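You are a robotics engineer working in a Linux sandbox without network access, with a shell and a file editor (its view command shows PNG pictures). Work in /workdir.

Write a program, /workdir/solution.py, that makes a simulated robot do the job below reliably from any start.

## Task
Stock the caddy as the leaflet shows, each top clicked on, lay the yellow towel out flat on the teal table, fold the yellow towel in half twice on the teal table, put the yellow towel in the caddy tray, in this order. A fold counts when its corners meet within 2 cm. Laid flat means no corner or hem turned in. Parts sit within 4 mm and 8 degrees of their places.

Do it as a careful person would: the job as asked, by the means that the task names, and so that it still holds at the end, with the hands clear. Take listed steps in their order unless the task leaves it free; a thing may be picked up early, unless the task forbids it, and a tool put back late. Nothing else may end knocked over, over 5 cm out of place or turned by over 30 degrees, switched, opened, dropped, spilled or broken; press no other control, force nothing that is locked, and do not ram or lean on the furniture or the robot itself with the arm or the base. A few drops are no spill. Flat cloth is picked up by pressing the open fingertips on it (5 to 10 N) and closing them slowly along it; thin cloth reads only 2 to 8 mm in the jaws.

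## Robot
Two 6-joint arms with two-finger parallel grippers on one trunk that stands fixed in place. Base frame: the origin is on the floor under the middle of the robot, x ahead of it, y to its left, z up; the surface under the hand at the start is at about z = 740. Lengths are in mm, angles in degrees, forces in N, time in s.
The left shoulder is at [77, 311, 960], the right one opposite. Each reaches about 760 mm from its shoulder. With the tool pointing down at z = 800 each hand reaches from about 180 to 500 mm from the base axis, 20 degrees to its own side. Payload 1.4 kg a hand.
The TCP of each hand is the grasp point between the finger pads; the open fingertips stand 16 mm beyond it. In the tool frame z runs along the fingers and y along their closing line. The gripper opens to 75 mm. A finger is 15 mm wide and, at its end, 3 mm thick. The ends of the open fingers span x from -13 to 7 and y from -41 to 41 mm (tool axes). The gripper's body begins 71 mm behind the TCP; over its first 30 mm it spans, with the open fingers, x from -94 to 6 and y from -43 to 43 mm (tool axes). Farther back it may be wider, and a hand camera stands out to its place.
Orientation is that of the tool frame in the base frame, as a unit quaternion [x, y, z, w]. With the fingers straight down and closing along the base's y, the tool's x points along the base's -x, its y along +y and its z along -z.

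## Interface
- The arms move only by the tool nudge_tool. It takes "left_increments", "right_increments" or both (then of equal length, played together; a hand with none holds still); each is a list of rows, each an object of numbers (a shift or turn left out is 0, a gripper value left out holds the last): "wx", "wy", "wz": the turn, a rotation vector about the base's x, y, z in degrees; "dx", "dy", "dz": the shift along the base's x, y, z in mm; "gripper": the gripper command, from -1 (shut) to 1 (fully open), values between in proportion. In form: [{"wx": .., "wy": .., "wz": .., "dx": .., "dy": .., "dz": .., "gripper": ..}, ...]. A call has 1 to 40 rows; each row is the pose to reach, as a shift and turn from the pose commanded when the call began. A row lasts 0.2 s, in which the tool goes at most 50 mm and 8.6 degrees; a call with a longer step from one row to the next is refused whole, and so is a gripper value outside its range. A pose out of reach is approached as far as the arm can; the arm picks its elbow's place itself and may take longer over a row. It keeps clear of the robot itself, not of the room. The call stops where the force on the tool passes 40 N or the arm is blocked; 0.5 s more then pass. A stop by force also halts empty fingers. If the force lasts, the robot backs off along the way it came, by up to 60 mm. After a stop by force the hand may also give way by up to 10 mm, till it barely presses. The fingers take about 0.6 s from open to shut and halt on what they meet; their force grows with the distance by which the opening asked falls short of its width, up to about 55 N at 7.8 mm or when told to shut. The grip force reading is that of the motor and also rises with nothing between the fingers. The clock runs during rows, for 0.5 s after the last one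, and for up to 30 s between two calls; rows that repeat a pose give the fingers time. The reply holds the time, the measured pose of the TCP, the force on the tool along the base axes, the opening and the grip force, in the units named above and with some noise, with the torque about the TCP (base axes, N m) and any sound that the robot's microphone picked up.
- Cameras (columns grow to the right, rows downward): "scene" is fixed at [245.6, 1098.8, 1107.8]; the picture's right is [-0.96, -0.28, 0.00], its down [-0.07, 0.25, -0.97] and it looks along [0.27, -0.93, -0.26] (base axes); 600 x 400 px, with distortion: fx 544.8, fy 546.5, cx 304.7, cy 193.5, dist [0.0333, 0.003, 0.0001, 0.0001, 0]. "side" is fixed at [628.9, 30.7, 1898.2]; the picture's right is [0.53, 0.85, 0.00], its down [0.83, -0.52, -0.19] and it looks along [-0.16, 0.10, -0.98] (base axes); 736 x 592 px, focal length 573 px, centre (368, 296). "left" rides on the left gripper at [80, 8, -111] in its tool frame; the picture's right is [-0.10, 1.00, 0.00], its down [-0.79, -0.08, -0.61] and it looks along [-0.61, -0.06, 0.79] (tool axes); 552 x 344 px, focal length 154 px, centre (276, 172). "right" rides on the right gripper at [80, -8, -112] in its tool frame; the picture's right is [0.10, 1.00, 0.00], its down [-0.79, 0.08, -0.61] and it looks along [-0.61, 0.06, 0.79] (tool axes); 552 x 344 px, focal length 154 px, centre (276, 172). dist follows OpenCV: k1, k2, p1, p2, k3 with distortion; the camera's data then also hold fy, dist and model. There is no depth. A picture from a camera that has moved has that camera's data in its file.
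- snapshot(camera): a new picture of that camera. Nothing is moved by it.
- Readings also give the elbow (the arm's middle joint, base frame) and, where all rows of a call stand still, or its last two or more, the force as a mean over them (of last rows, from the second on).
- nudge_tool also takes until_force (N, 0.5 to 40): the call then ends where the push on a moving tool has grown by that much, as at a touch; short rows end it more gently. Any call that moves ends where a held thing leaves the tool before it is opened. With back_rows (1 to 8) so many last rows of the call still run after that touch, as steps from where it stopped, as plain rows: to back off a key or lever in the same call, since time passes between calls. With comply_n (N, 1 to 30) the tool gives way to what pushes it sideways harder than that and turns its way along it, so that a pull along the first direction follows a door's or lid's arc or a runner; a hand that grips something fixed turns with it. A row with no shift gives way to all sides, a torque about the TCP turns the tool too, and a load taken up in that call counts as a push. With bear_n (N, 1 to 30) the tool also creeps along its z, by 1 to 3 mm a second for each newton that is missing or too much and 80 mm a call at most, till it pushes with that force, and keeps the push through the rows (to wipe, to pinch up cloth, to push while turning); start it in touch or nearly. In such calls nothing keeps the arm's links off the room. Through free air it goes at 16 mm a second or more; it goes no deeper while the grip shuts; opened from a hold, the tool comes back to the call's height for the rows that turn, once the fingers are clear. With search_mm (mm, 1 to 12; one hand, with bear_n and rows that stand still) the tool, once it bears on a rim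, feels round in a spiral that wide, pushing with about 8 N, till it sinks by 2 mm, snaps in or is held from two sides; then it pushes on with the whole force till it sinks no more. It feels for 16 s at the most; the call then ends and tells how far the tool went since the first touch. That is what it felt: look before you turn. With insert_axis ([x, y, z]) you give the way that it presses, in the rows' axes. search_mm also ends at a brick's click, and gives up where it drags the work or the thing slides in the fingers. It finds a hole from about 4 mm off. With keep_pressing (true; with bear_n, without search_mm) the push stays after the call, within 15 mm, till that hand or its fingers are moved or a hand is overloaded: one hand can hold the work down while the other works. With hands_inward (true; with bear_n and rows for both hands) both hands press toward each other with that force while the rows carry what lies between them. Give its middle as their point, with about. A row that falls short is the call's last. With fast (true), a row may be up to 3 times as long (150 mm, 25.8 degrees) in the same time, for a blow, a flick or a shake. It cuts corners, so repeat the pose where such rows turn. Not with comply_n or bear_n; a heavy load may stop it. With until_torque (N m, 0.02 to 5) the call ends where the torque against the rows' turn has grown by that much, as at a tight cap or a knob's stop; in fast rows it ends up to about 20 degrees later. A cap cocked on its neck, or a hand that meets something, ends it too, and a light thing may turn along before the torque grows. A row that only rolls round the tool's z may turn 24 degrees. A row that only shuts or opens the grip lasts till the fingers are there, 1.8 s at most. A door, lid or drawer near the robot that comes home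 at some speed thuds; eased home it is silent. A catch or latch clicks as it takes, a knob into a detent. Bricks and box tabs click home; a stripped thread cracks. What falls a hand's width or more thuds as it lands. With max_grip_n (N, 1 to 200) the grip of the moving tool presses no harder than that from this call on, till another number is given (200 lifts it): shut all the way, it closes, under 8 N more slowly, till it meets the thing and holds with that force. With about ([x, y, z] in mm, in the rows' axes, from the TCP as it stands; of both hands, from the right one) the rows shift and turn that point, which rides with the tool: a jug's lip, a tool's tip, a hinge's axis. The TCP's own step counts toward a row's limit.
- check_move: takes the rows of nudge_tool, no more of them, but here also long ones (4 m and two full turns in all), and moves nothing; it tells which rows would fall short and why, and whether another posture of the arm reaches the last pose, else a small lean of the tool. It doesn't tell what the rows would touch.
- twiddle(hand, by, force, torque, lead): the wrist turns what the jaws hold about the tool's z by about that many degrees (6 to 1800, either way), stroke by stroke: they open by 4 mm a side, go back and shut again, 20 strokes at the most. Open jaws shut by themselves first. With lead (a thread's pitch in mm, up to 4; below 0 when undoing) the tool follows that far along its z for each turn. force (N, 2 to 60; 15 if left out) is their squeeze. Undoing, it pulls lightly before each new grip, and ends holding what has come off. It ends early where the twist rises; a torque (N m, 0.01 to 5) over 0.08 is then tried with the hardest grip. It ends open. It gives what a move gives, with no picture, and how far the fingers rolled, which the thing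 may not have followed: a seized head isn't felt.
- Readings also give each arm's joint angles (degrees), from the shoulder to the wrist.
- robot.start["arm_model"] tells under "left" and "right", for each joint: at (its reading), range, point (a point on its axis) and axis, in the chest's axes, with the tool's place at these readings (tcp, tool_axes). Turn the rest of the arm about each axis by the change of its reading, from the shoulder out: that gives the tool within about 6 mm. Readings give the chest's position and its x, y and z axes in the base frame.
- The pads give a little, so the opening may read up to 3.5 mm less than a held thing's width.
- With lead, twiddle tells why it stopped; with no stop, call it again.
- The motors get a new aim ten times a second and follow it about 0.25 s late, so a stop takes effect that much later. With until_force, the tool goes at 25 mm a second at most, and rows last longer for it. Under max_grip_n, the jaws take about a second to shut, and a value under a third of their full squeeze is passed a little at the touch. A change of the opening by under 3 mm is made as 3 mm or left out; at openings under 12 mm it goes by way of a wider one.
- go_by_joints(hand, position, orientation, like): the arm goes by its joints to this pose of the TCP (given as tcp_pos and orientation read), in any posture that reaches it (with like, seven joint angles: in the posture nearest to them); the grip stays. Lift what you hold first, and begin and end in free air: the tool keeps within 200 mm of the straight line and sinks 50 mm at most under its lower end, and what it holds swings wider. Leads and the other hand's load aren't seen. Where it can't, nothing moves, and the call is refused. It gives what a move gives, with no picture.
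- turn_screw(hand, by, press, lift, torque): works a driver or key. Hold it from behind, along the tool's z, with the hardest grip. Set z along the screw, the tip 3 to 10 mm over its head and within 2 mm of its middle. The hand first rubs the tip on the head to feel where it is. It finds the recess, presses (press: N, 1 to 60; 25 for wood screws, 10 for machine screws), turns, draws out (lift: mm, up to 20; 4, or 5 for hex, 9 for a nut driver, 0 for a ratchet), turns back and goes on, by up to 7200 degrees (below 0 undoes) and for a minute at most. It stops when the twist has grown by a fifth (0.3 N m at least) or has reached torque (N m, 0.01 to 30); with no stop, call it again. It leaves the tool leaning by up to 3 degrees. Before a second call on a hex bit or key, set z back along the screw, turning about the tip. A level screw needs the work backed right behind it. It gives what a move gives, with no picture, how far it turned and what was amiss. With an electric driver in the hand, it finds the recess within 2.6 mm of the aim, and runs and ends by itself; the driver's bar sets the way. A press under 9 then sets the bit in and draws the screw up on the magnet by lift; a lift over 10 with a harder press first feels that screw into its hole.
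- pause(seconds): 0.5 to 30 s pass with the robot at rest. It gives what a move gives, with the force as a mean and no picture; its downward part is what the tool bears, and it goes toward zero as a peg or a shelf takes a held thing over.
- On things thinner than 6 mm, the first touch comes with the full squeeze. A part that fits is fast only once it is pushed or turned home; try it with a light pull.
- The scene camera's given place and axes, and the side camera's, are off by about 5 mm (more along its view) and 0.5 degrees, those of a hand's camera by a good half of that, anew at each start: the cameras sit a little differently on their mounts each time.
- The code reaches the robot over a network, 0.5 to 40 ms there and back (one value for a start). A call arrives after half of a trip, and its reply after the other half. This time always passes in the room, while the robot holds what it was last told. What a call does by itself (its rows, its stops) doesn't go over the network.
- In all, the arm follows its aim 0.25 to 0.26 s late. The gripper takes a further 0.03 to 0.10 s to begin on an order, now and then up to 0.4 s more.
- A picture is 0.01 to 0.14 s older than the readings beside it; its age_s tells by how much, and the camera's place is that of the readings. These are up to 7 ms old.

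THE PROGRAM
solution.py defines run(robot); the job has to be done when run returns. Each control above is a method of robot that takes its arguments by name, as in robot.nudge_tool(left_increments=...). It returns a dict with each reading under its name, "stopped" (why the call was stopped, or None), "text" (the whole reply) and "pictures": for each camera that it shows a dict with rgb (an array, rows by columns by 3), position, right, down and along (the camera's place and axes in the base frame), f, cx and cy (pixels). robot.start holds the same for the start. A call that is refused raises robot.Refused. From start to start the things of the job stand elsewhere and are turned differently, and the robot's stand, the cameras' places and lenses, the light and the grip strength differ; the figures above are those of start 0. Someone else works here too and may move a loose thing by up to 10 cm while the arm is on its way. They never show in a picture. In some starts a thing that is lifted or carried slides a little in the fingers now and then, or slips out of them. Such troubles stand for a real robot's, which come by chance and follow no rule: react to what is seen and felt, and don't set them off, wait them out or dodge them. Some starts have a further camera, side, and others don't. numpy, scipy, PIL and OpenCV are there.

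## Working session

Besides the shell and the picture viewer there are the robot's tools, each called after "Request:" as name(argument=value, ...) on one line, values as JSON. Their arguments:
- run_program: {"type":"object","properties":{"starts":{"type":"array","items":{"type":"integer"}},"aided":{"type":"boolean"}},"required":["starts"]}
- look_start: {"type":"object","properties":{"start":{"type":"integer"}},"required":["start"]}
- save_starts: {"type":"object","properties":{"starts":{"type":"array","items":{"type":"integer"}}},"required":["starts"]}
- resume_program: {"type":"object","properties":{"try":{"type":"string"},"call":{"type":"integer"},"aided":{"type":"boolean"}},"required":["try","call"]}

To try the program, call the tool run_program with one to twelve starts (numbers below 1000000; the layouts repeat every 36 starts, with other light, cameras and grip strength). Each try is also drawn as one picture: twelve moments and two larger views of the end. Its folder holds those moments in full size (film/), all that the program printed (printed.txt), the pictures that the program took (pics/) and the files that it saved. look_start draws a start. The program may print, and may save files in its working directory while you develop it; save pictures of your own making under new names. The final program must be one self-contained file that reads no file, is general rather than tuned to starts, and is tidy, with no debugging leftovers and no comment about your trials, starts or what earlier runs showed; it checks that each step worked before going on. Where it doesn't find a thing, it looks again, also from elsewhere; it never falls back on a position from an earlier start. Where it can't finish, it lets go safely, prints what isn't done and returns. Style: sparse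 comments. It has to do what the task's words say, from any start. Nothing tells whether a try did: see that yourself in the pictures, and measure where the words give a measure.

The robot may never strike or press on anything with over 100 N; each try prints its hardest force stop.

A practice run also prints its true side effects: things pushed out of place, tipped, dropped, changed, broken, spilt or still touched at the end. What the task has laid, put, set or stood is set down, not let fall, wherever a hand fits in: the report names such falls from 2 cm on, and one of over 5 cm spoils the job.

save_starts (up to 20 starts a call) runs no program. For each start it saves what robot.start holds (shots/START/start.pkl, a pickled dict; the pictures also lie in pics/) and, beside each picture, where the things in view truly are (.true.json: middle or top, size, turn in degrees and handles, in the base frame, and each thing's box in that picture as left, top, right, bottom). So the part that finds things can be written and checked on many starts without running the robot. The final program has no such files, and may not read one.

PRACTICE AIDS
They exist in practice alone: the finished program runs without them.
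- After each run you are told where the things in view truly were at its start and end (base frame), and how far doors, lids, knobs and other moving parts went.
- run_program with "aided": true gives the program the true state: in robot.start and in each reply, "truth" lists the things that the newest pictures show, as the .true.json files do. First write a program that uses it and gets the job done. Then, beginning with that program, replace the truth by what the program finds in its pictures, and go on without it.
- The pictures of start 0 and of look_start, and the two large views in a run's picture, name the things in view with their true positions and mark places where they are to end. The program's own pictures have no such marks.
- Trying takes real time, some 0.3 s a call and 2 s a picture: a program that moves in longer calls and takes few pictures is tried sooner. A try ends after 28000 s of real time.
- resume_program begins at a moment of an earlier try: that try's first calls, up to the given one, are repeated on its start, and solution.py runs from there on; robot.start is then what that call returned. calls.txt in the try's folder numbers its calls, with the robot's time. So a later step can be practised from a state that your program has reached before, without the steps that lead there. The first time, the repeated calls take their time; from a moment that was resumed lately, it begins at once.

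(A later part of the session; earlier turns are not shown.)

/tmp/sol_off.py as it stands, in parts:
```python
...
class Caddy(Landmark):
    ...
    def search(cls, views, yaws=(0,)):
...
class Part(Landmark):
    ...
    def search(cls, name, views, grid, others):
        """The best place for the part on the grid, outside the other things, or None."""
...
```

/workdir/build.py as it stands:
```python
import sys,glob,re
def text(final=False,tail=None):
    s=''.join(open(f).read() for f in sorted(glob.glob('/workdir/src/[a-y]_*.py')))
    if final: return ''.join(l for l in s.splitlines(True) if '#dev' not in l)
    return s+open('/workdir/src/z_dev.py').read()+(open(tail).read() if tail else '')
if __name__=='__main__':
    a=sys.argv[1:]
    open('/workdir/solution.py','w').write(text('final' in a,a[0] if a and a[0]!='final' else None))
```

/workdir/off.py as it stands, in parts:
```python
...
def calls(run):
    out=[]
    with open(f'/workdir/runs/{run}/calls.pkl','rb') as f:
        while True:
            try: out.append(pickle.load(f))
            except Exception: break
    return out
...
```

View /workdir/v/a.png

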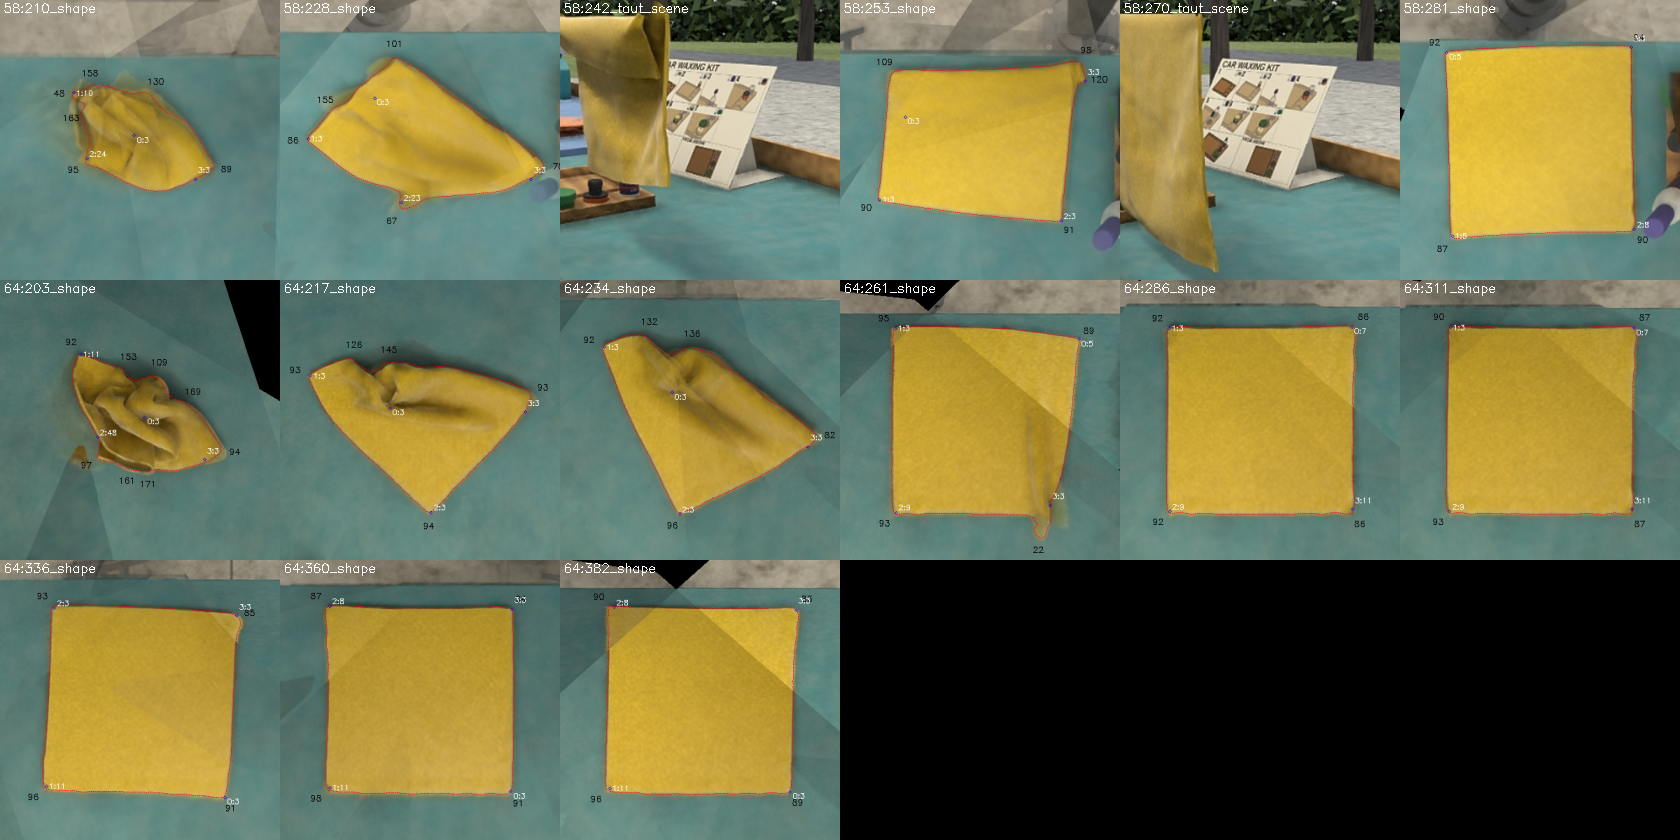

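```bash
cd /workdir && cat > t67.py <<'E'
import re,glob,collections
W=collections.Counter()
for f in glob.glob('runs/0[123]*/notes.txt'):
    for l in open(f):
        if re.search(r'\] (taken|taut|laid|over|carried|ABANDON)',l):
            for s,w in re.findall(r"\('(left|right)', (-?[\d.]+)",l):
                if float(w)<1.6:
                    W[float(w)]+=1
                    if float(w)<1.1 and float(w)>0.15: print(f[5:-10],l[:200].replace('array',''),end='' if len(l)<200 else '\n')
print(sorted(W.items()))
E
python3 t67.py | tail -25; python3 - <<'E'
import sys; sys.path.insert(0,'/workdir')
from off import *
C=calls('032_start58')
for k in range(286,298):
    r=C[k][2]
    if 'left_grip_width' in r: print(k,C[k][0],r['left_grip_width'],r['left_gripper_force'],r['right_grip_width'],r['right_gripper_force'],r.get('stopped'))
print(C[293][2]['text'])
E
```

```text
013_start12 [288 468s 1046r] taut [('left', 0.9, ([269., -17., 381.])), ('right', 1.6, ([ 271., -323.,  379.]))] (326 -311 70) (268 -323 386) (273 -16 381) (247 -6 79)
013_start12 [292 478s 1082r] laid [('left', 0.9, ([548., -21.,  11.])), ('right', 1.6, ([ 551., -322.,   12.]))] (297 -311 3) (548 -320 18) (553 -18 11) (316 15 3)
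032_start58 [274 424s 1235r] laid [('left', 1.0, ([586., -71.,   6.])), ('right', 3.7, ([ 583., -377.,    6.]))] (274 -398 5) (589 -372 6) (579 -70 11) (264 -69 3)
032_start58 [293 467s 1371r] ABANDON [('left', 0.8), ('right', 3.5)]
026_start2 [255 389s 919r] over [('left', 4.2, ([274., -40.,  10.])), ('right', 1.0, ([ 266., -310.,   10.]))] (269 -14 3) (246 -338 3) (269 -317 10) (273 -37 20)
013_start5 [259 395s 944r] taken [('left', 3.1, ([542.,  71.,   7.])), ('right', 0.9, ([ 579., -213.,    5.]))] (291 64 4) (326 -261 3) (575 -217 9) (534 76 18)
013_start5 [265 403s 974r] taut [('left', 3.1, ([271.,  84., 378.])), ('right', 0.9, ([ 270., -219.,  378.]))] (271 93 63) (217 -226 65) (264 -220 382) (262 90 387)
013_start5 [268 411s 1011r] laid [('left', 3.1, ([548.,  80.,   6.])), ('right', 0.9, ([ 547., -217.,    6.]))] (231 103 3) (223 -226 6) (543 -218 11) (540 83 18)
[(0.0, 15), (0.8, 1), (0.9, 5), (1.0, 2), (1.1, 5), (1.2, 5), (1.4, 3)]
287 nudge_tool 36.0 0.1 36.0 0.1 None
288 nudge_tool 2.0 55.6 3.9 15.7 None
289 nudge_tool 2.0 56.6 3.6 14.6 None
290 pause 2.0 56.0 3.6 14.7 None
293 nudge_tool 0.8 56.0 3.5 14.0 None
294 nudge_tool 0.9 55.9 1.0 0.1 stopped in row 15 (right hand): the force on the tool passed its limit at 40 N (the readings are from after the stop); the commanded pose is now the measured one
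295 nudge_tool 0.9 56.1 1.0 0.1 None
296 nudge_tool 0.9 55.9 32.0 0.0 None
297 nudge_tool 31.9 0.0 32.0 0.1 None
time: 467.4
left_tcp_pos: [294.1, -96.6, 773.2]
left_orientation: [0.802, 0.597, -0.006, 0.028]
left_contact_force: [1.3, -2.4, -0.4]
left_mean force: [2.41, -4.03, -0.48]
left_ft_torque: [-0.06, 0.02, 0.05]
left_grip_width: 0.8
left_gripper_force: 56.0
left_joint angles: [63.2, 57.0, 0.0, 67.2, 52.4, 89.9, -43.4]
left_elbow: [168.9, 84.1, 1104.0]
right_tcp_pos: [306.4, -365.7, 767.1]
right_orientation: [-0.664, 0.747, 0.029, 0.003]
right_contact_force: [0.5, 2.4, 0.6]
right_mean force: [1.79, 1.96, 0.38]
right_ft_torque: [0.0, 0.03, -0.02]
right_grip_width: 3.5
right_gripper_force: 14.0
right_joint angles: [-6.6, 19.5, 0.0, 136.7, 26.1, 87.5, -89.9]
right_elbow: [167.0, -311.9, 1209.0]
left joints allow a turn about the tool's z of: [70.0, -170.0]
right joints allow a turn about the tool's z of: [220.0, -20.0]
chest position: [-0.2, 0.0, 959.9]
chest axes: [[1.0, 0.0, 0.0], [0.0, 1.0, 0.0], [0.0, 0.0, 1.0]]
```

```bash
cd /workdir; wc -l src/*.py; cat src/j_fold.py
```

```text
   214 src/a_base.py
   242 src/b_view.py
   280 src/c_scene.py
   224 src/d_parts.py
   210 src/e_motion.py
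   200 src/f_look.py
   285 src/g_stock.py
   157 src/h_shape.py
   277 src/i_towel.py
   385 src/j_fold.py
    15 src/y_main.py
   136 src/z_dev.py
  2625 total


class Folder(Handler):
    """Lays the towel flat, folds it twice and puts it in the tray."""

    SHORT = 22.0
    # The fingertips' x, y and height from the tray's middle, and the hand's lean and tilt.
    STOWING = [(55, -55, 270, 5, 15), (55, -74, 195, 5, 15), (15, -78, 160, 5, 10), (-35, -78, 125, 5, 5), (-48, -61, 103, 12, 0),
               (-48, -18, 85, 25, -5), (-48, 22, 55, 37, -5), (-48, 45, 24, 39, -5)]

    def __init__(self, cell):
        super().__init__(cell)
        self.dropped, self.near_misses = np.zeros((0, 2)), 0

    def run(self):
        folds, tries = 0, 0
        for count in range(40):
            if count > 8: break  #dev
            checkpoint(self, "pass")  #dev
            self.look(160 if folds else 200)
            tries += 1
            if self.is_flat() and self.fold_once():
                folds, tries, self.near_misses = 1, 0, 0
            elif folds and tries < 6 and self.is_folded(1):
                if not self.draw_aside():
                    folds = 2
                    self.fold_again()
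            elif folds == 2 and tries < 9 and self.is_folded(2):
                if self.stow() and self.is_stowed():
                    return
            else:
                if folds: break  #dev
                folds = 0
                if not (self.is_folded(1, 35) or self.is_folded(2, 35)) or not self.peel():
                    self.improve()
        raise Failure("the towel would not come out right")

    def bounds(self):
        """How far left the towel may lie, and the x of its far hem when it is laid out."""
        far = max(self.cell.near_edge() + Shape.SIDE + 24, 600.0)
        limit = min(self.scene.caddy.world([[-113, -148, 0], [113, -148, 0]])[:, 1].min() - 45, 100 - (far - 590) / 2)
        while self.scene.leaflet and self.scene.leaflet.gap(at_height((far - 20, limit), 0)) < 75:
            limit -= 5
        return limit, far

    def is_flat(self):
        quad, sides, stray = self.shape.measure()
        note("flat?", sides, "stray", stray, "area", self.shape.area / Shape.SIDE ** 2, quad and np.array([c.angle for c in quad]))  #dev
        return np.abs(sides - 328).max() < 18 and stray < 12.5 and self.shape.area > 0.955 * Shape.SIDE ** 2

    def is_folded(self, folds, slack=0):
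        """Whether the outline is that of the towel folded so often; layers that miss each other make it larger."""
        box = np.array([corner.xy for corner in self.shape.box()])
        sides = np.sort(norm(box[:2] - box[1:3], axis=1))
        note("folded?", folds, sides, "fill %.3f" % (self.shape.area / sides.prod())) if not slack else None  #dev
        slack += 14  #dev
        return (np.abs(sides - ((168, 334) if folds == 1 else (168, 173))) < 13 + slack).all() and (
            self.shape.area > (0.92 - slack / 300) * sides.prod())

    def promise(self, a, b):
        """How likely two corners of the outline are the ends of one hem, and a hem that wasn't just tried."""
        count, distance = len(self.shape.outline), norm(a.xy - b.xy)
        rim = Shape.STEP * min((a.index - b.index) % count, (b.index - a.index) % count)
        straight = np.exp(-((distance - Shape.SIDE) / 20) ** 2 - ((rim - distance) / 20) ** 2)
        again = all((norm(self.dropped - corner.xy, axis=1) < 70).any() for corner in (a, b))
        return (a.likeness + b.likeness + 0.8 * min(distance / Shape.SIDE, 1) + straight * a.likeness * b.likeness
                - max(rim - Shape.SIDE - 30, 0) / 150 - max(distance - Shape.SIDE - 15, 0) / 40 - 0.8 * again)

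    def improve(self):
        shape, (limit, far) = self.shape, self.bounds()
        corners = shape.corners(160)
        pairs = sorted(((self.promise(*two), two) for two in itertools.combinations(corners, 2)
                        if norm(two[0].xy - two[1].xy) > 120), key=lambda item: -item[0])
        shift = np.array([far - 170 - shape.centre[0], limit - shape.outline[:, 1].max()])
        options = []
        for promise, two in pairs[:6]:
            if options and promise < max(option[0] for option in options):
                break
            left, right = sorted(two, key=lambda corner: -corner.xy[1])
            if left.xy[1] - right.xy[1] > max(0.34 * norm(left.xy - right.xy), 90):
                cost, grips = self.pair((left, right), bearing(left.xy - right.xy) - 90)
                note("pair", promise, left.xy, right.xy, cost)  #dev
                if grips:
                    options.append((promise - cost / 100 - 0.15 * (not self.trails(grips)), grips))
        merit, grips = max(options, key=lambda option: option[0], default=(-9, None))
        self.dropped = np.zeros((0, 2))
        if grips and merit > pairs[0][0] - 0.6:
            self.hang_out(grips)
        elif norm(shift) > 60:
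            self.drag(sorted(corners, key=lambda corner: 0.5 * max(corner.angle - 100, 0) - corner.xy @ unit(shift)), shift)
        elif grips:
            self.hang_out(grips)
        else:
            arm, grip = self.take_any(sorted(corners, key=lambda corner: -corner.likeness))
            if grip:
                self.spill(arm, grip)

    def take_any(self, corners, shift=0.0):
        """Pinches the first of these corners that a hand reaches."""
        for corner in corners:
            options = [(cost + norm(corner.xy + shift - arm.model.base[:2]) / 20, arm, grip) for arm in self.cell.arms
                       for cost, grip in self.grips(arm, corner, corner.bite, 0.8 * (corner.angle > 125))[:1]]
            if options:
                cost, arm, grip = min(options, key=lambda option: option[0])
                return arm, self.take_one(arm, [(cost, grip)])
        raise Failure("the towel is out of reach")

    def drag(self, corners, shift):
        arm, grip = self.take_any(corners, shift)
        note("drag", arm.side, grip and grip.xy, shift)  #dev
        if grip:
            end = grip.xy + shift
            self.steer({arm: [(xy, 18, grip.yaw) for xy in line(grip.anchor, end, 5)[1:]] + [(end, 7, grip.yaw)]})
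            self.let_go({arm: -grip.corner.inward})
            self.last = self.last + shift

    def peel(self):
        """Opens a folded towel: skims it lower and lower till the uppermost corner is caught, and hangs it by that."""
        corner = self.loose_corner(self.shape)
        options = self.grips(self.right, corner, 40, 0.6)
        for level in (22, 16, 9, 5)[2 * (self.shape.area > 0.4 * Shape.SIDE ** 2):]:
            note("peel", level)  #dev
            grip = self.take_one(self.right, [(cost, grip.at(corner.xy, level)) for cost, grip in options[:1]])
            if grip:
                self.spill(self.right, grip)
                return True
        return False

    def spill(self, arm, grip):
        """Lifts the towel with one hand till it hangs free, and trails it down onto the table."""
        limit, far = self.bounds()
        start, end = np.array([(far - 200, limit - 165 - 110 * arm.sign), (far - 200, limit - 165 + 130 * arm.sign)])
        places = [(grip.xy, 200), (grip.xy, 350), (grip.xy, 460), (start, 460), (start, 350)]
        places += [(xy, height) for xy, height in zip(line(start, end, 5)[1:], (260, 170, 80, 8))]
        if self.steer({arm: [(xy, height, grip.yaw) for xy, height in places]}):
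            self.let_go({arm: unit(end - start)}, 15)
        else:
            self.abandon([arm])
        self.last = (start + end) / 2

    def trails(self, grips):
        """Whether the cloth lies on the robot's side of the hands, once these are side by side."""
        left, right = grips[self.left].corner, grips[self.right].corner
        return cross(left.xy - right.xy, left.inward + right.inward) > 0

    def hang_out(self, grips):
        """Lifts the towel with both hands, draws it taut between them and drags it down onto the table.

        A curled hem tucks itself under each time, so where little is amiss every third drag goes the other way.
        """
        grips = self.take(grips)
        if grips is None:
            return
        self.near_misses = (self.near_misses + 1) * (self.shape.area > 0.85 * Shape.SIDE ** 2)
        left, right = grips[self.left].anchor, grips[self.right].anchor
        middle, span, across = (left + right) / 2, norm(left - right), bearing(left - right)
        turned, (limit, far) = wrap(90 - across), self.bounds()

        def places(stations):
            return {arm: [(np.array(centre) + arm.sign * width / 2 * heading(across + share * turned), height,
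                           grips[arm].yaw + share * turned) for centre, width, height, share in stations] for arm in grips}

        top = np.array([far - 290, limit - Shape.SIDE / 2])
        rise = [(middle + t * (top - middle), span, height, t) for t, height in ((0, 60), (0.25, 170), (0.6, 290), (1, 370))]
        good = self.steer(places(rise), 28)
        for _ in range(9):
            if not good:
                break
            asked = span + 22
            top[1] = limit - 20 - max(asked, 290) / 2
            good = self.steer(places([(top, asked, 370, 1)]), 12, 2)
            span = norm(self.tip(self.left) - self.tip(self.right))
            if span < asked - 9:
                break
        note("stretch", asked, span, self.left.force, self.right.force) if good else None  #dev
        held(self, grips, "taut")  #dev
        y, drop = top[1], 325 if span < 360 else 255
        contrary = self.near_misses > 0 and self.near_misses % 3 == 0
        way = 1 if span < 360 and self.trails(grips) != contrary else -1
        start, end = (max(far - 410, 215), far - 22) if way > 0 else (far - 270 + drop, far - 305)
        stations = [((start, y), span, drop + 12, 1)]
        stations += [((x, y), span, height, 1) for x, height in line((start, drop + 12), (end - 35 * way, 25), 7)[1:]]
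        note("lay", way, start, end)  #dev
        if good and self.steer(places(stations[:1]), 22, 3) and self.steer(places(stations[1:] + [((end, y), span, 7, 1)]), 20):
            held(self, grips, "laid")  #dev
            self.dropped = np.array([self.tip(arm)[:2] for arm in grips])
            self.let_go({arm: unit(np.array([way * (span < 360), arm.sign])) for arm in grips}, 18)
            self.last = np.array([end - way * drop * 0.45, y])
        else:
            self.abandon(grips)

    @staticmethod
    def arch(rim, anchor, goal, height):
        """The way of a fold that lays the rim onto the goal, and the fingertips' path as (progress, xy, height)."""
        way = unit(goal - rim)
        end = anchor + 2 * ((rim + goal) / 2 - anchor) @ way * way
        apex = 0.42 * norm(end - anchor)
        return way, [(t, anchor + t * (end - anchor), max(rise * apex, height))
                     for t, rise in ((0.1, 0.3), (0.3, 0.72), (0.45, 1), (0.55, 1), (0.75, 0.65), (0.95, 0.25), (1, 0))]

    def turn_over(self, arm, grip, goal):
        """The poses that fold a gripped corner onto the goal, and the way that corner then points."""
        way, path = self.arch(grip.corner.xy, grip.anchor, goal, 17)
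        twist, options = np.clip(grip.yaw + 2 * wrap(bearing(way) - grip.yaw - 90, 180), -108, 108) - grip.yaw, []
        for share in (1, 0.75, 0.5, 0.25, 0):
            poses = [self.posture(arm, xy, height, grip.yaw + share * twist * min(1.2 * t, 1)) for t, xy, height in path]
            options.append((min(self.room(poses[4:] + [(poses[-1][0] + np.r_[25 * way, -7], poses[-1][1])]), 22), share, poses))
            if options[-1][0] == 22:
                break
        note("arch", arm.side, "twist", twist, share, 0, "end", path[-1][1])  #dev
        return max(options)[2], 2 * (grip.corner.inward @ way) * way - grip.corner.inward

    def fold_once(self):
        """Folds the far hem onto the near one. Returns False where the towel doesn't lie right for that.

        The upper half is laid a little to the left, as it will be the inner one of the second fold.
        """
        quad = self.shape.quad()
        k = int(np.argmax([quad[k].xy[0] + quad[k - 1].xy[0] for k in range(4)]))
        far, near = (quad[k], quad[k - 1]), np.array([quad[k - 3].xy, quad[k - 2].xy])
        yaw, away = bearing(far[0].xy - far[1].xy) - 90, heading(bearing(near[0] - near[1]) - 90)
        grips = self.pair(far, yaw)[1]
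        note("fold plans", yaw, bool(grips), near[:, 0] - self.cell.near_edge())  #dev
        if not grips or abs(yaw) > 15 or near[:, 0].min() < max(self.cell.near_edge() + 8, 230):
            return False
        if self.take(grips):
            arches = {arm: self.turn_over(arm, grips[arm], goal + self.SHORT * away + [0, 6]) for arm, goal in zip(grips, near)}
            if self.carry({arm: poses for arm, (poses, _) in arches.items()}, 16, 2) and self.draw_up(near, away):
                held(self, grips, "over")  #dev
                self.let_go({arm: way for arm, (_, way) in arches.items()}, variant(0, 16))
                self.last = (self.last + near.mean(0)) / 2
            else:
                self.abandon(grips)
        return True

    def draw_up(self, near, away):
        """Draws the upper half on till the crease is midway, since the pinches take up more or less cloth."""
        arms = self.cell.arms
        starts, needed = np.array([self.tip(arm)[:2] for arm in arms]), np.full(2, self.SHORT)
        for share, margin, height in ((0.65, 9, 17), (0.55, 0, 10)):
            views, gone = [self.snap(arm) for arm in arms], (starts - [self.tip(arm)[:2] for arm in arms]) @ away
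            dragged = np.nan_to_num(edge_beyond(views, near, -away, 5, 25), nan=2)
            lack = 2 * (edge_beyond(views, near + 163 * away, away, 12, 110) + dragged)
            needed += share * np.nan_to_num(np.clip(gone + lack - needed, -28, 28))
            note("draw up", gone, "dragged", dragged, "lack", lack, "needed", needed)  #dev
            for arm in arms:
                arm.trust_readings()
            ends = starts - np.maximum(needed - margin, gone)[:, None] * away
            if not self.carry({arm: [tip_pose(xy, height, arm.pose()[1])] for arm, xy in zip(arms, ends)}, 8, 2):
                return False
        return True

    @staticmethod
    def ends(shape, aside=0.0):
        """Places on the right and on the left end of the strip, so far from their middles toward its far side."""
        box = shape.box()
        middles = sorted(((a.xy + b.xy) / 2 for a, b in zip(box, box[1:] + box[:1])), key=lambda xy: xy[1])[::3]
        across = heading(bearing(middles[1] - middles[0]) - 90)
        return [Corner(xy + aside * across, [heading(bearing(across) + way * k) for k in (1, 179)])
                for xy, way in zip(middles, (1, -1))]

    def take_end(self, aside):
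        options = self.grips(self.right, self.ends(self.shape, aside)[0], 44, 0.99, pile=4.5, tilts=(10, 18, 25, 0))
        return self.take_one(self.right, options, lambda shape: self.ends(shape, aside))

    def draw_aside(self):
        """Draws the strip to where the hands have room for the second fold. Returns False where it lies there."""
        right, left = self.ends(self.shape)
        shift = np.array([395, min(self.scene.caddy.xy[1] - 295, -148)]) - left.xy
        if shift[1] > -18:
            return False
        shift[0] = np.clip(shift[0], shift[1] / 2, -shift[1] / 2)
        grip = self.take_end(np.clip(120 * cross(left.inward, shift) / (left.inward @ shift), -48, 48))
        note("aside", left.xy, shift, bearing(right.inward))  #dev
        if grip:
            self.last = self.last + shift
            if self.carry({self.right: [tip_pose(grip.anchor + t * shift, 12, grip.attitude(14 + 16 * t)) for t in (0.3, 0.6, 1)]}, 18):
                self.slip_off(self.right, left.inward, opening=32)
            else:
                self.abandon([self.right])
        return True

    def fold_again(self):
        """Folds the strip's right end onto its left one.

        The hand holds it nearer to the loose corners, which would else flop over; the crease is stiffer.
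        """
        checkpoint(self, "fold again")  #dev
        arm, goal = self.right, self.ends(self.shape, -25)[1].xy
        grip = self.take_end(-25)
        if grip is None:
            return
        way, path = self.arch(grip.anchor - 29 * grip.corner.inward, grip.anchor, goal + [0, 4], 13)
        poses = [tip_pose(xy, height, grip.attitude(14 - 59 * min(1.2 * t, 1))) for t, xy, height in path]
        note("bends", [int(arm.model.bend(*pose)) for pose in poses], self.room(poses), "goal", goal, "end", path[-1][1])  #dev
        if not self.carry({arm: poses}, 14):
            return self.abandon([arm])
        held(self, [arm], "over")  #dev
        self.slip_off(arm, way)
        self.last = goal - Shape.SIDE / 4 * way

    @staticmethod
    def loose_corner(shape):
        return max(shape.box(), key=lambda corner: corner.xy[1] - corner.xy[0])

    def left_hem(self, shape):
        """The place on the folded towel's left hems that is next to its loose corners."""
        corner = self.loose_corner(shape)
        inward, hem = sorted(corner.edges, key=lambda edge: edge[1])
        return [Corner(corner.xy + 35 * hem, [heading(bearing(inward) + k) for k in (-89, 89)])]

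    def into_tray(self):
        """Poses that sweep the hanging towel into the tray and lay it down from right to left, the same side up."""
        caddy, poses = self.scene.caddy, []
        yaw = np.degrees(caddy.pose[2])
        for x, y, height, lean, tilt in self.STOWING:
            xy = caddy.world(Caddy.TRAY + np.array([x, y, 0]))[:2]
            options = [tip_pose(xy, height, swung(attitude(yaw, tilt + more), heading(yaw - 90), lean))
                       for more in (0, -4, 5, -8, 10, 15, 20)]
            poses.append(max(options, key=lambda pose: min(self.left.model.bend(*pose), 45) + 4 * min(self.room([pose], 12), 12)))
        if min(self.left.model.bend(*pose) for pose in poses) < 20 or self.room(poses, 12) < 3:
            raise Failure("the tray is out of reach")
        return poses, heading(yaw + 90)

    def stow(self):
        """Lifts the folded towel next to its corners, so that they stay together, and lays it into the tray.

        Returns whether it was lifted.
        """
        checkpoint(self, "stow")  #dev
        arm = self.left
        options = self.grips(arm, self.left_hem(self.shape)[0], 55, 0.99, pile=12, tilts=(10, 16, 22, 28))
        grip = self.take_one(arm, options, self.left_hem)
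        if grip is None:
            return False
        lift = [tip_pose(grip.anchor + shift, height, grip.attitude(lean))
                for shift, height, lean in (((8, -8), 70, 38), ((15, -5), 150, 32), ((15, 40), 230, 30))]
        p, R = self.into_tray()[0][0]
        lift += [self.posture(arm, (x, y), 325, yaw)
                 for x, y, yaw in line([*grip.anchor + [15, 70], grip.yaw], [*p[:2], bearing(R[:, 1]) - 90], 8)]
        if not self.carry({arm: lift + [(p, R)]}, 20, 3):
            self.abandon([arm])
            return True
        self.cell.recheck_caddy(self.snap(arm))
        held(self, [arm], "carried")  #dev
        down, way = self.into_tray()
        note("bends", [int(arm.model.bend(*pose)) for pose in lift + down], self.room(down, 12), bearing(way))  #dev
        self.carry({arm: down}, 14)
        held(self, [arm], "in tray")  #dev
        self.slip_off(arm, way, 1.0)
        return True

    def on_caddy(self):
        """The places on the caddy that the towel covers, counted from the tray's middle, and the area there."""
        caddy = self.scene.caddy
        tray = caddy.world(Caddy.TRAY)[:2]
        self.cell.park(self.right)
        self.views = []
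        for shift, turned in (((-20, -10), 0), ((0, 30), -30)):
            pose = self.cell.vantage(self.left, tray + shift, 200, turned)
            if pose and not self.cell.go(self.left, *pose, OPEN):
                self.views.append(self.snap(self.left))
        grid = Grid(tray - 220, tray + 220, 3)
        yellow, seen = grid.average(self.views, lambda view: view.shade("yellow"), 30, 0.02)
        covered = cv2.morphologyEx(np.uint8((yellow > 0.5 * seen) & (seen > 0.5)), cv2.MORPH_OPEN, disc(2)) > 0
        self.last = tray; show(self, "end")  #dev
        return (caddy.local(grid.points(0)[covered]) - Caddy.TRAY)[:, :2], covered.sum() * grid.step ** 2

    def is_stowed(self):
        """Whether the towel lies folded in the tray. Where it lies there otherwise, it is taken out again."""
        for _ in range(3):
            places, area = self.on_caddy()
            aside = np.abs(places).max(1, initial=0)
            note("stowed?", area ** 0.5, np.percentile(places, [1, 99], axis=0).T if area else "")  #dev
            if 135 ** 2 < area < 198 ** 2 and np.mean(aside < 116) > 0.97:
                return True
            return True  #dev
            if np.sum(aside < 65) < 100:
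                break
            xy = self.scene.caddy.world(np.r_[np.median(places[aside < 65], axis=0), 0] + Caddy.TRAY)[:2]
            grip = Grip(Corner(xy + [0, 20], (heading(-45), heading(-135))), 0, 20, 45)
            if not self.cell.go(self.left, *grip.pose(70), grip.opening) and self.shut({self.left: grip}):
                self.spill(self.left, grip)
                break
        return False
```

```bash
cd /workdir; cat src/i_towel.py
```

```text
def tip_of(R):
    """The way from the TCP to the lowest part of the fingertips."""
    x = np.clip(-1.5 - 40 * R[2, 0], -8, 5)
    return np.r_[(R @ [x, 0, TIP])[:2], min((R @ [edge, 0, TIP])[2] for edge in (-8, 5))]


def tip_pose(xy, height, R):
    return at_height(xy, height) - tip_of(R), R


def toward(R, way):
    """The jaws' closing line on the table, in the sense of that way, and shortened where it runs across it."""
    closing = unit(R[:2, 1])
    return closing * np.clip(2 * closing @ way, -1, 1)


class Grip:
    """A pinch at the cloth's rim: the outer finger sweeps the rim against the inner one, which stays at the anchor.

    On a pile of layers the hand leans by the pile's height, so that the outer finger still reaches the table.
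    At a level over the table it doesn't press, and takes only what lies higher.
    """

    PRESS = 7.0

    def __init__(self, corner, yaw, tilt, bite, pile=0.0, level=0.0):
        self.corner, self.yaw, self.tilt, self.pile, self.level = corner, yaw, tilt, pile, level
        self.way, self.aligned = toward(attitude(yaw), corner.inward), abs(heading(yaw + 90) @ corner.inward)
        self.bite = bite if self.aligned > 0.85 else max(bite, 34.0)
        gap = self.bite + 7
        self.opening = np.hypot(gap, pile)
        self.xy = corner.xy + (self.bite - gap / 2) * corner.inward
        self.anchor = self.xy + gap / 2 * self.way

    def at(self, xy, level=None):
        return Grip(Corner(xy, self.corner.edges), self.yaw, self.tilt, self.bite, self.pile, level or self.level)

    def attitude(self, lean):
        return swung(attitude(self.yaw, self.tilt), unit(self.way), lean)

    def pose(self, height=0.0, opening=None):
        """The tool's pose at that opening, with the outer fingertip at that height."""
        opening = self.opening if opening is None else opening
        lean = np.degrees(np.arcsin(self.pile / max(opening, 19)))
        across, rise = heading(lean)
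        height += self.level + (opening / 2 + 3) * rise
        return tip_pose(self.anchor - opening / 2 * across * self.way, height, self.attitude(lean))

    def steps(self):
        """Presses and shuts. On a pile the push helps the outer finger over the table, and eases off under the rim."""
        push = np.r_[0.22 * self.pile * self.way, -self.PRESS] * (self.level == 0)
        steps = [Step(*self.pose(), pace=4), Step(*self.pose(), force=push * UP, rows=3), Step(*self.pose(), force=push * UP, rows=2)]
        for width, ease in zip([*np.linspace(self.opening, 13, 5)[1:], 0.0], (0, 0.01, 0.03, 0.05, 0.06)):
            steps.append(Step(*self.pose(0, width), width, (1 - ease * self.pile) * push, rows=1 + (width > 0)))
        return steps


class Handler:
    """Looks at the towel, pinches it, carries it and lets it go."""

    def __init__(self, cell):
        self.cell, self.scene, self.rig = cell, cell.scene, cell.rig
        self.left, self.right = cell.arms
        self.shape, self.views = None, []
        self.last = self.scene.towel.corners.mean(0) if self.scene.towel else self.scene.caddy.xy - [0, 500]

    def outlook(self, arm, points, known, sides, other):
        """The free pose from which the camera shows most of what isn't known of the points, and what it adds."""
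        (shift, axes), options = arm.model.eye(), []
        for dx, dy, height in itertools.product((-240, -170, -100, -30), sides, (200, 270)):
            spot = np.maximum(points[:, :2].mean(0) + [dx, dy * arm.sign], [215, -700])
            for turned, tilt in itertools.product(range(-90, 91, 30), (-18, 0, 18, 36)):
                p, R = at_height(spot, height), attitude(arm.radial(spot) + turned, tilt)
                rays = points - p - R @ shift
                u, v, depth = (rays @ R @ axes).T
                sight = (abs(u) < 1.65 * depth) & (abs(v) < depth) & ((abs(u) > 0.75 * depth) | (v < -0.22 * depth))
                gain = sight * ~Trunk.hides(p + R @ shift, rays) * sharpness(rays) ** 2
                options.append((np.exp(-4 * (known + gain)).mean() + abs(turned) / 3000, p, R, gain))
        for _, p, R, gain in sorted(options, key=lambda option: option[0])[:200]:
            if (arm.model.reaches(p, R, 50) and clearance([(p, R)], OPEN, self.scene.obstacles()) > 25
                    and all(apart(arm.model.body(p, R), body) > 50 for body in other)):
                return (p, R), gain
        return None, 0.0

    def views_of(self, xy, sides=(130, 220)):
        """New views of these places on the table, by both hands where they can."""
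        points, goals, known = np.c_[xy, np.full(len(xy), TABLE)], {}, 0.0
        first = self.cell.nearest_arm(xy.mean(0))
        for arm in (first, self.cell.other(first)):
            goal, gain = self.outlook(arm, points, known, sides, [hand.model.body(*goals[hand]) for hand in goals])
            known = known + gain
            if goal:
                goals[arm] = goal
            else:
                self.cell.park(arm)
        if goals:
            self.cell.go_together(goals)
        return [self.snap(arm) for arm in goals]

    def snap(self, arm):
        view = arm.snap()
        self.scene.register(view)
        return view

    def look(self, reach=200):
        """Finds the towel's whole outline."""
        home = self.scene.caddy.xy - [0, 380]
        for xy in (self.last, home, home - [0, 300], home + [150, -150], self.last):
            grid = Grid(xy - 400, xy + 400, 2)
            self.views = self.views_of(xy + Grid((-reach, -reach), (reach + 1, reach + 1), reach / 4).xy.reshape(-1, 2))
            for more in range(3, -1, -1):
                shape = Shape(self.views, grid)
                if shape.area < 6000 or self.scene.caddy.local(at_height(shape.centre, 0))[1] > -Caddy.HALF[1]:
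                    break
                self.shape, self.last, self.scene.towel = shape, shape.centre, Heap(shape.outline)
                hidden = shape.hidden()
                hidden = hidden[hidden[:, 0] > self.cell.near_edge() + 8]
                if len(hidden) < 8 or not more:
                    show(self, "shape")  #dev
                    return shape
                beyond = hidden[::3] + 50 * unit(hidden[::3] - shape.centre)
                self.views += self.views_of(np.r_[hidden[::3], beyond], (-100, 0, 130, 220))
        raise Failure("the towel is not to be found")

    def grips(self, arm, corner, bite, least=0.0, wanted=None, pile=0.0, tilts=(0, 10, 18, 25, 31, 37, 43)):
        """Ways to pinch a corner, as (cost, grip), the cheapest first."""
        radial, found = arm.radial(corner.xy), []
        obstacles = self.scene.obstacles(self.scene.towel)
        if corner.xy[0] < self.cell.near_edge() + 6:
            return []
        for yaw in bearing(corner.inward) + np.arange(0, 360, 15):
            turned, options = wrap(yaw - radial), []
            for tilt in tilts if abs(turned) < 100 and Grip(corner, yaw, 0, bite).aligned >= least else ():
                grip = Grip(corner, radial + turned, tilt, bite, pile)
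                bend = arm.model.bend(*grip.pose())
                room = bend > 24 and min(clearance([grip.pose()], grip.opening, obstacles), clearance(
                    [arm.model.command(*grip.pose(), -grip.PRESS * UP)], grip.opening, [Trunk], table=False) - 7)
                if room > 5:
                    options.append((0.4 * abs(tilt - tilts[0]) + 0.8 * max(52 - bend, 0) + 0.3 * max(25 - room, 0), grip))
                    if bend > 52:
                        break
            if options:
                cost, grip = min(options, key=lambda option: option[0])
                twist = 0 if wanted is None else max(abs(wrap(yaw - wanted)) - 55, 0) / 4
                found.append((cost + abs(turned) / 25 + 25 * max(0.93 - grip.aligned, 0) + twist, grip))
        return sorted(found, key=lambda item: item[0])

    def pair(self, corners, wanted):
        """The best grips of both hands on two corners, and their cost."""
        options = [[(cost, grip, np.vstack([arm.model.body(*grip.pose(height, 0)) for height in (0, 70)]))
                    for cost, grip in self.grips(arm, corner, corner.bite, 0.8 * (corner.angle > 125), wanted)]
                   for arm, corner in zip(self.cell.arms, corners)]
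        for left, right in sorted(itertools.product(*options), key=lambda two: two[0][0] + two[1][0]):
            if apart(left[2], right[2]) > 50:
                return left[0] + right[0], {self.left: left[1], self.right: right[1]}
        return np.inf, None

    def approach(self, grips, refine=None):
        """Brings the open fingers over the grips and looks again. Returns the grips as they are then, or None."""
        goals = {arm: arm.raised(*grip.pose(), TABLE + 100, 0) for arm, grip in grips.items()}
        if None in goals.values() or self.cell.go_together(goals):
            return None
        views = [self.snap(arm) for arm in grips]
        if not all(self.shape.agrees(view, grip.xy) for view, grip in zip(views, grips.values())):
            return None
        shape = Shape(self.views + views, self.shape.grid)
        corners = refine(shape) if refine else shape.corners(165)
        for arm, grip in grips.items():
            nearest = min(corners, key=lambda corner: norm(corner.xy - grip.corner.xy), default=grip.corner)
            note("take", arm.side, "yaw", int(grip.yaw), "tilt", grip.tilt, "al", grip.aligned, "bite", grip.bite, grip.corner.xy, "moved", nearest.xy - grip.corner.xy, "angle", int(nearest.angle), true_corner(self, nearest.xy))  #dev
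            grips[arm] = grip.at(nearest.xy) if norm(nearest.xy - grip.corner.xy) < 25 else grip
            arm.trust_readings()
        self.rig.move({arm: [Step(*goals[arm], grip.opening), Step(*grip.pose(14 + grip.pile), pace=14)]
                       for arm, grip in grips.items()})
        return grips

    def shut(self, grips):
        """Pinches the cloth and lifts it a little; tells whether it is held."""
        for arm in grips:
            arm.trust_readings()
        self.rig.move({arm: grip.steps() for arm, grip in grips.items()}, rest=2)
        note("shut", [(arm.width, arm.pose()[0] - grip.pose(0, 0)[0], arm.force[2]) for arm, grip in grips.items()])  #dev
        self.rig.move({arm: [Step(*grip.pose(0, 0), 0.0, rows=2), Step(*grip.pose(14, 0), pace=7)] for arm, grip in grips.items()})
        held(self, grips, "taken")  #dev
        if self.holds(grips):
            return True
        self.let_go({arm: -grip.corner.inward for arm, grip in grips.items()})
        return False

    def take(self, grips, refine=None):
        """Returns the grips as they were made, or None with the hands empty."""
        grips = self.approach(grips, refine)
        return grips if grips and self.shut(grips) else None

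    def take_one(self, arm, options, refine=None):
        self.cell.park(self.cell.other(arm))
        grips = options and self.take({arm: options[0][1]}, refine)
        return grips[arm] if grips else None

    @staticmethod
    def holds(arms):
        return all(arm.width > 0.8 for arm in arms)

    def posture(self, arm, xy, height, yaw):
        """The most upright pose that has the fingertips there without stretching the arm."""
        radial, options = arm.radial(xy), []
        upright = attitude(radial + np.clip(wrap(yaw - radial), -104, 104))
        for swing in range(0, int(min(47 + height / 6, 85)), 3):
            pose = tip_pose(xy, height, arm.swung(upright, xy, swing))
            options.append((min(arm.model.bend(*pose), 48), swing, pose))
            if options[-1][0] == 48:
                break
        note("UNREACHED", arm.side, xy, height) if max(option[0] for option in options) < 20 else None  #dev
        return max(options, key=lambda option: option[:2])[2]

    def room(self, poses, opening=34.0):
        return clearance(poses, opening, self.scene.obstacles(self.scene.towel))

    def course(self, arm, places):
        """Poses through (xy, height, yaw) places, with the hand turned aside where it would come near something."""
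        options = []
        for aside in (0, 25, -25, 50, -50):
            poses = [self.posture(arm, xy, height, yaw + aside * min(2.5 * (k + 1) / len(places), 1))
                     for k, (xy, height, yaw) in enumerate(places)]
            options.append((self.room(poses) - abs(aside) / 10, poses))
            if self.room(poses) > 20:
                break
        note("course", arm.side, [round(option[0]) for option in options]) if len(options) > 1 else None  #dev
        return max(options, key=lambda option: option[0])[1]

    def carry(self, courses, pace=22.0, rest=1):
        """Takes the hands through their poses; tells whether the cloth is still held."""
        stopped = self.rig.move({arm: [Step(*pose, pace=pace) for pose in poses] for arm, poses in courses.items()}, rest)
        return self.holds(courses) and not stopped

    def steer(self, paths, pace=22.0, rest=1):
        return self.carry({arm: self.course(arm, places) for arm, places in paths.items()}, pace, rest)

    def tip(self, arm):
        p, R = arm.pose()
        return p + tip_of(R)

    def let_go(self, ways, stroke=0.0, opening=32.0):
        """Opens with the inner finger at rest; that finger then strokes the rim flat, the way the rim points."""
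        plans = {}
        for arm, way in ways.items():
            p, R = arm.pose()
            arm.trust_readings()
            opened = p + np.r_[(opening - arm.width) / 2 * toward(R, way), 1 + opening / 2 * abs(R[2, 1])]
            end = opened + np.r_[stroke * way, 0]
            plans[arm] = [Step(opened, R, opening), Step(opened, R), Step(end, R, pace=6), Step(end + 22 * UP, R, pace=8),
                          Step(*(arm.raised(end, R, end[2] + 70, 0) or (end + 40 * UP, R)), pace=20)]
        self.rig.move(plans, rest=0)

    def slip_off(self, arm, way, slope=0.35, opening=40.0):
        """Lets go with a leaning hand: the upper finger opens, and the lower one is drawn out that way."""
        p, R = arm.pose()
        arm.trust_readings()
        opened = p + (opening - arm.width) / 2 * R[:, 1] * np.sign(R[2, 1])
        out = opened + 32 * np.r_[way, slope]
        arm.move(Step(opened, R, opening, rows=3), Step(opened, R), Step(out, R, pace=6), Step(out + 60 * UP, R, pace=15), rest=0)

    def abandon(self, arms):
        """Lowers what is still held onto the table, and lets go."""
        note("ABANDON", [(arm.side, arm.width) for arm in arms])  #dev
        for arm in [arm for arm in arms if self.holds([arm])]:
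            tip, yaw = self.tip(arm), bearing(arm.pose()[1][:, 1]) - 90
            xy = np.array([max(tip[0], self.cell.near_edge() + 150), min(tip[1], self.scene.caddy.xy[1] - 280)])
            self.cell.park(self.cell.other(arm)) if not self.holds([self.cell.other(arm)]) else None
            self.steer({arm: [(xy, max(tip[2] - TABLE, 30), yaw), (xy + [60, 0], 25, yaw)]})
            self.let_go({arm: heading(0)})
            self.last = xy
        shut = {arm: heading(0) for arm in arms if arm.asked < 20}
        if shut:
            self.let_go(shut)
```

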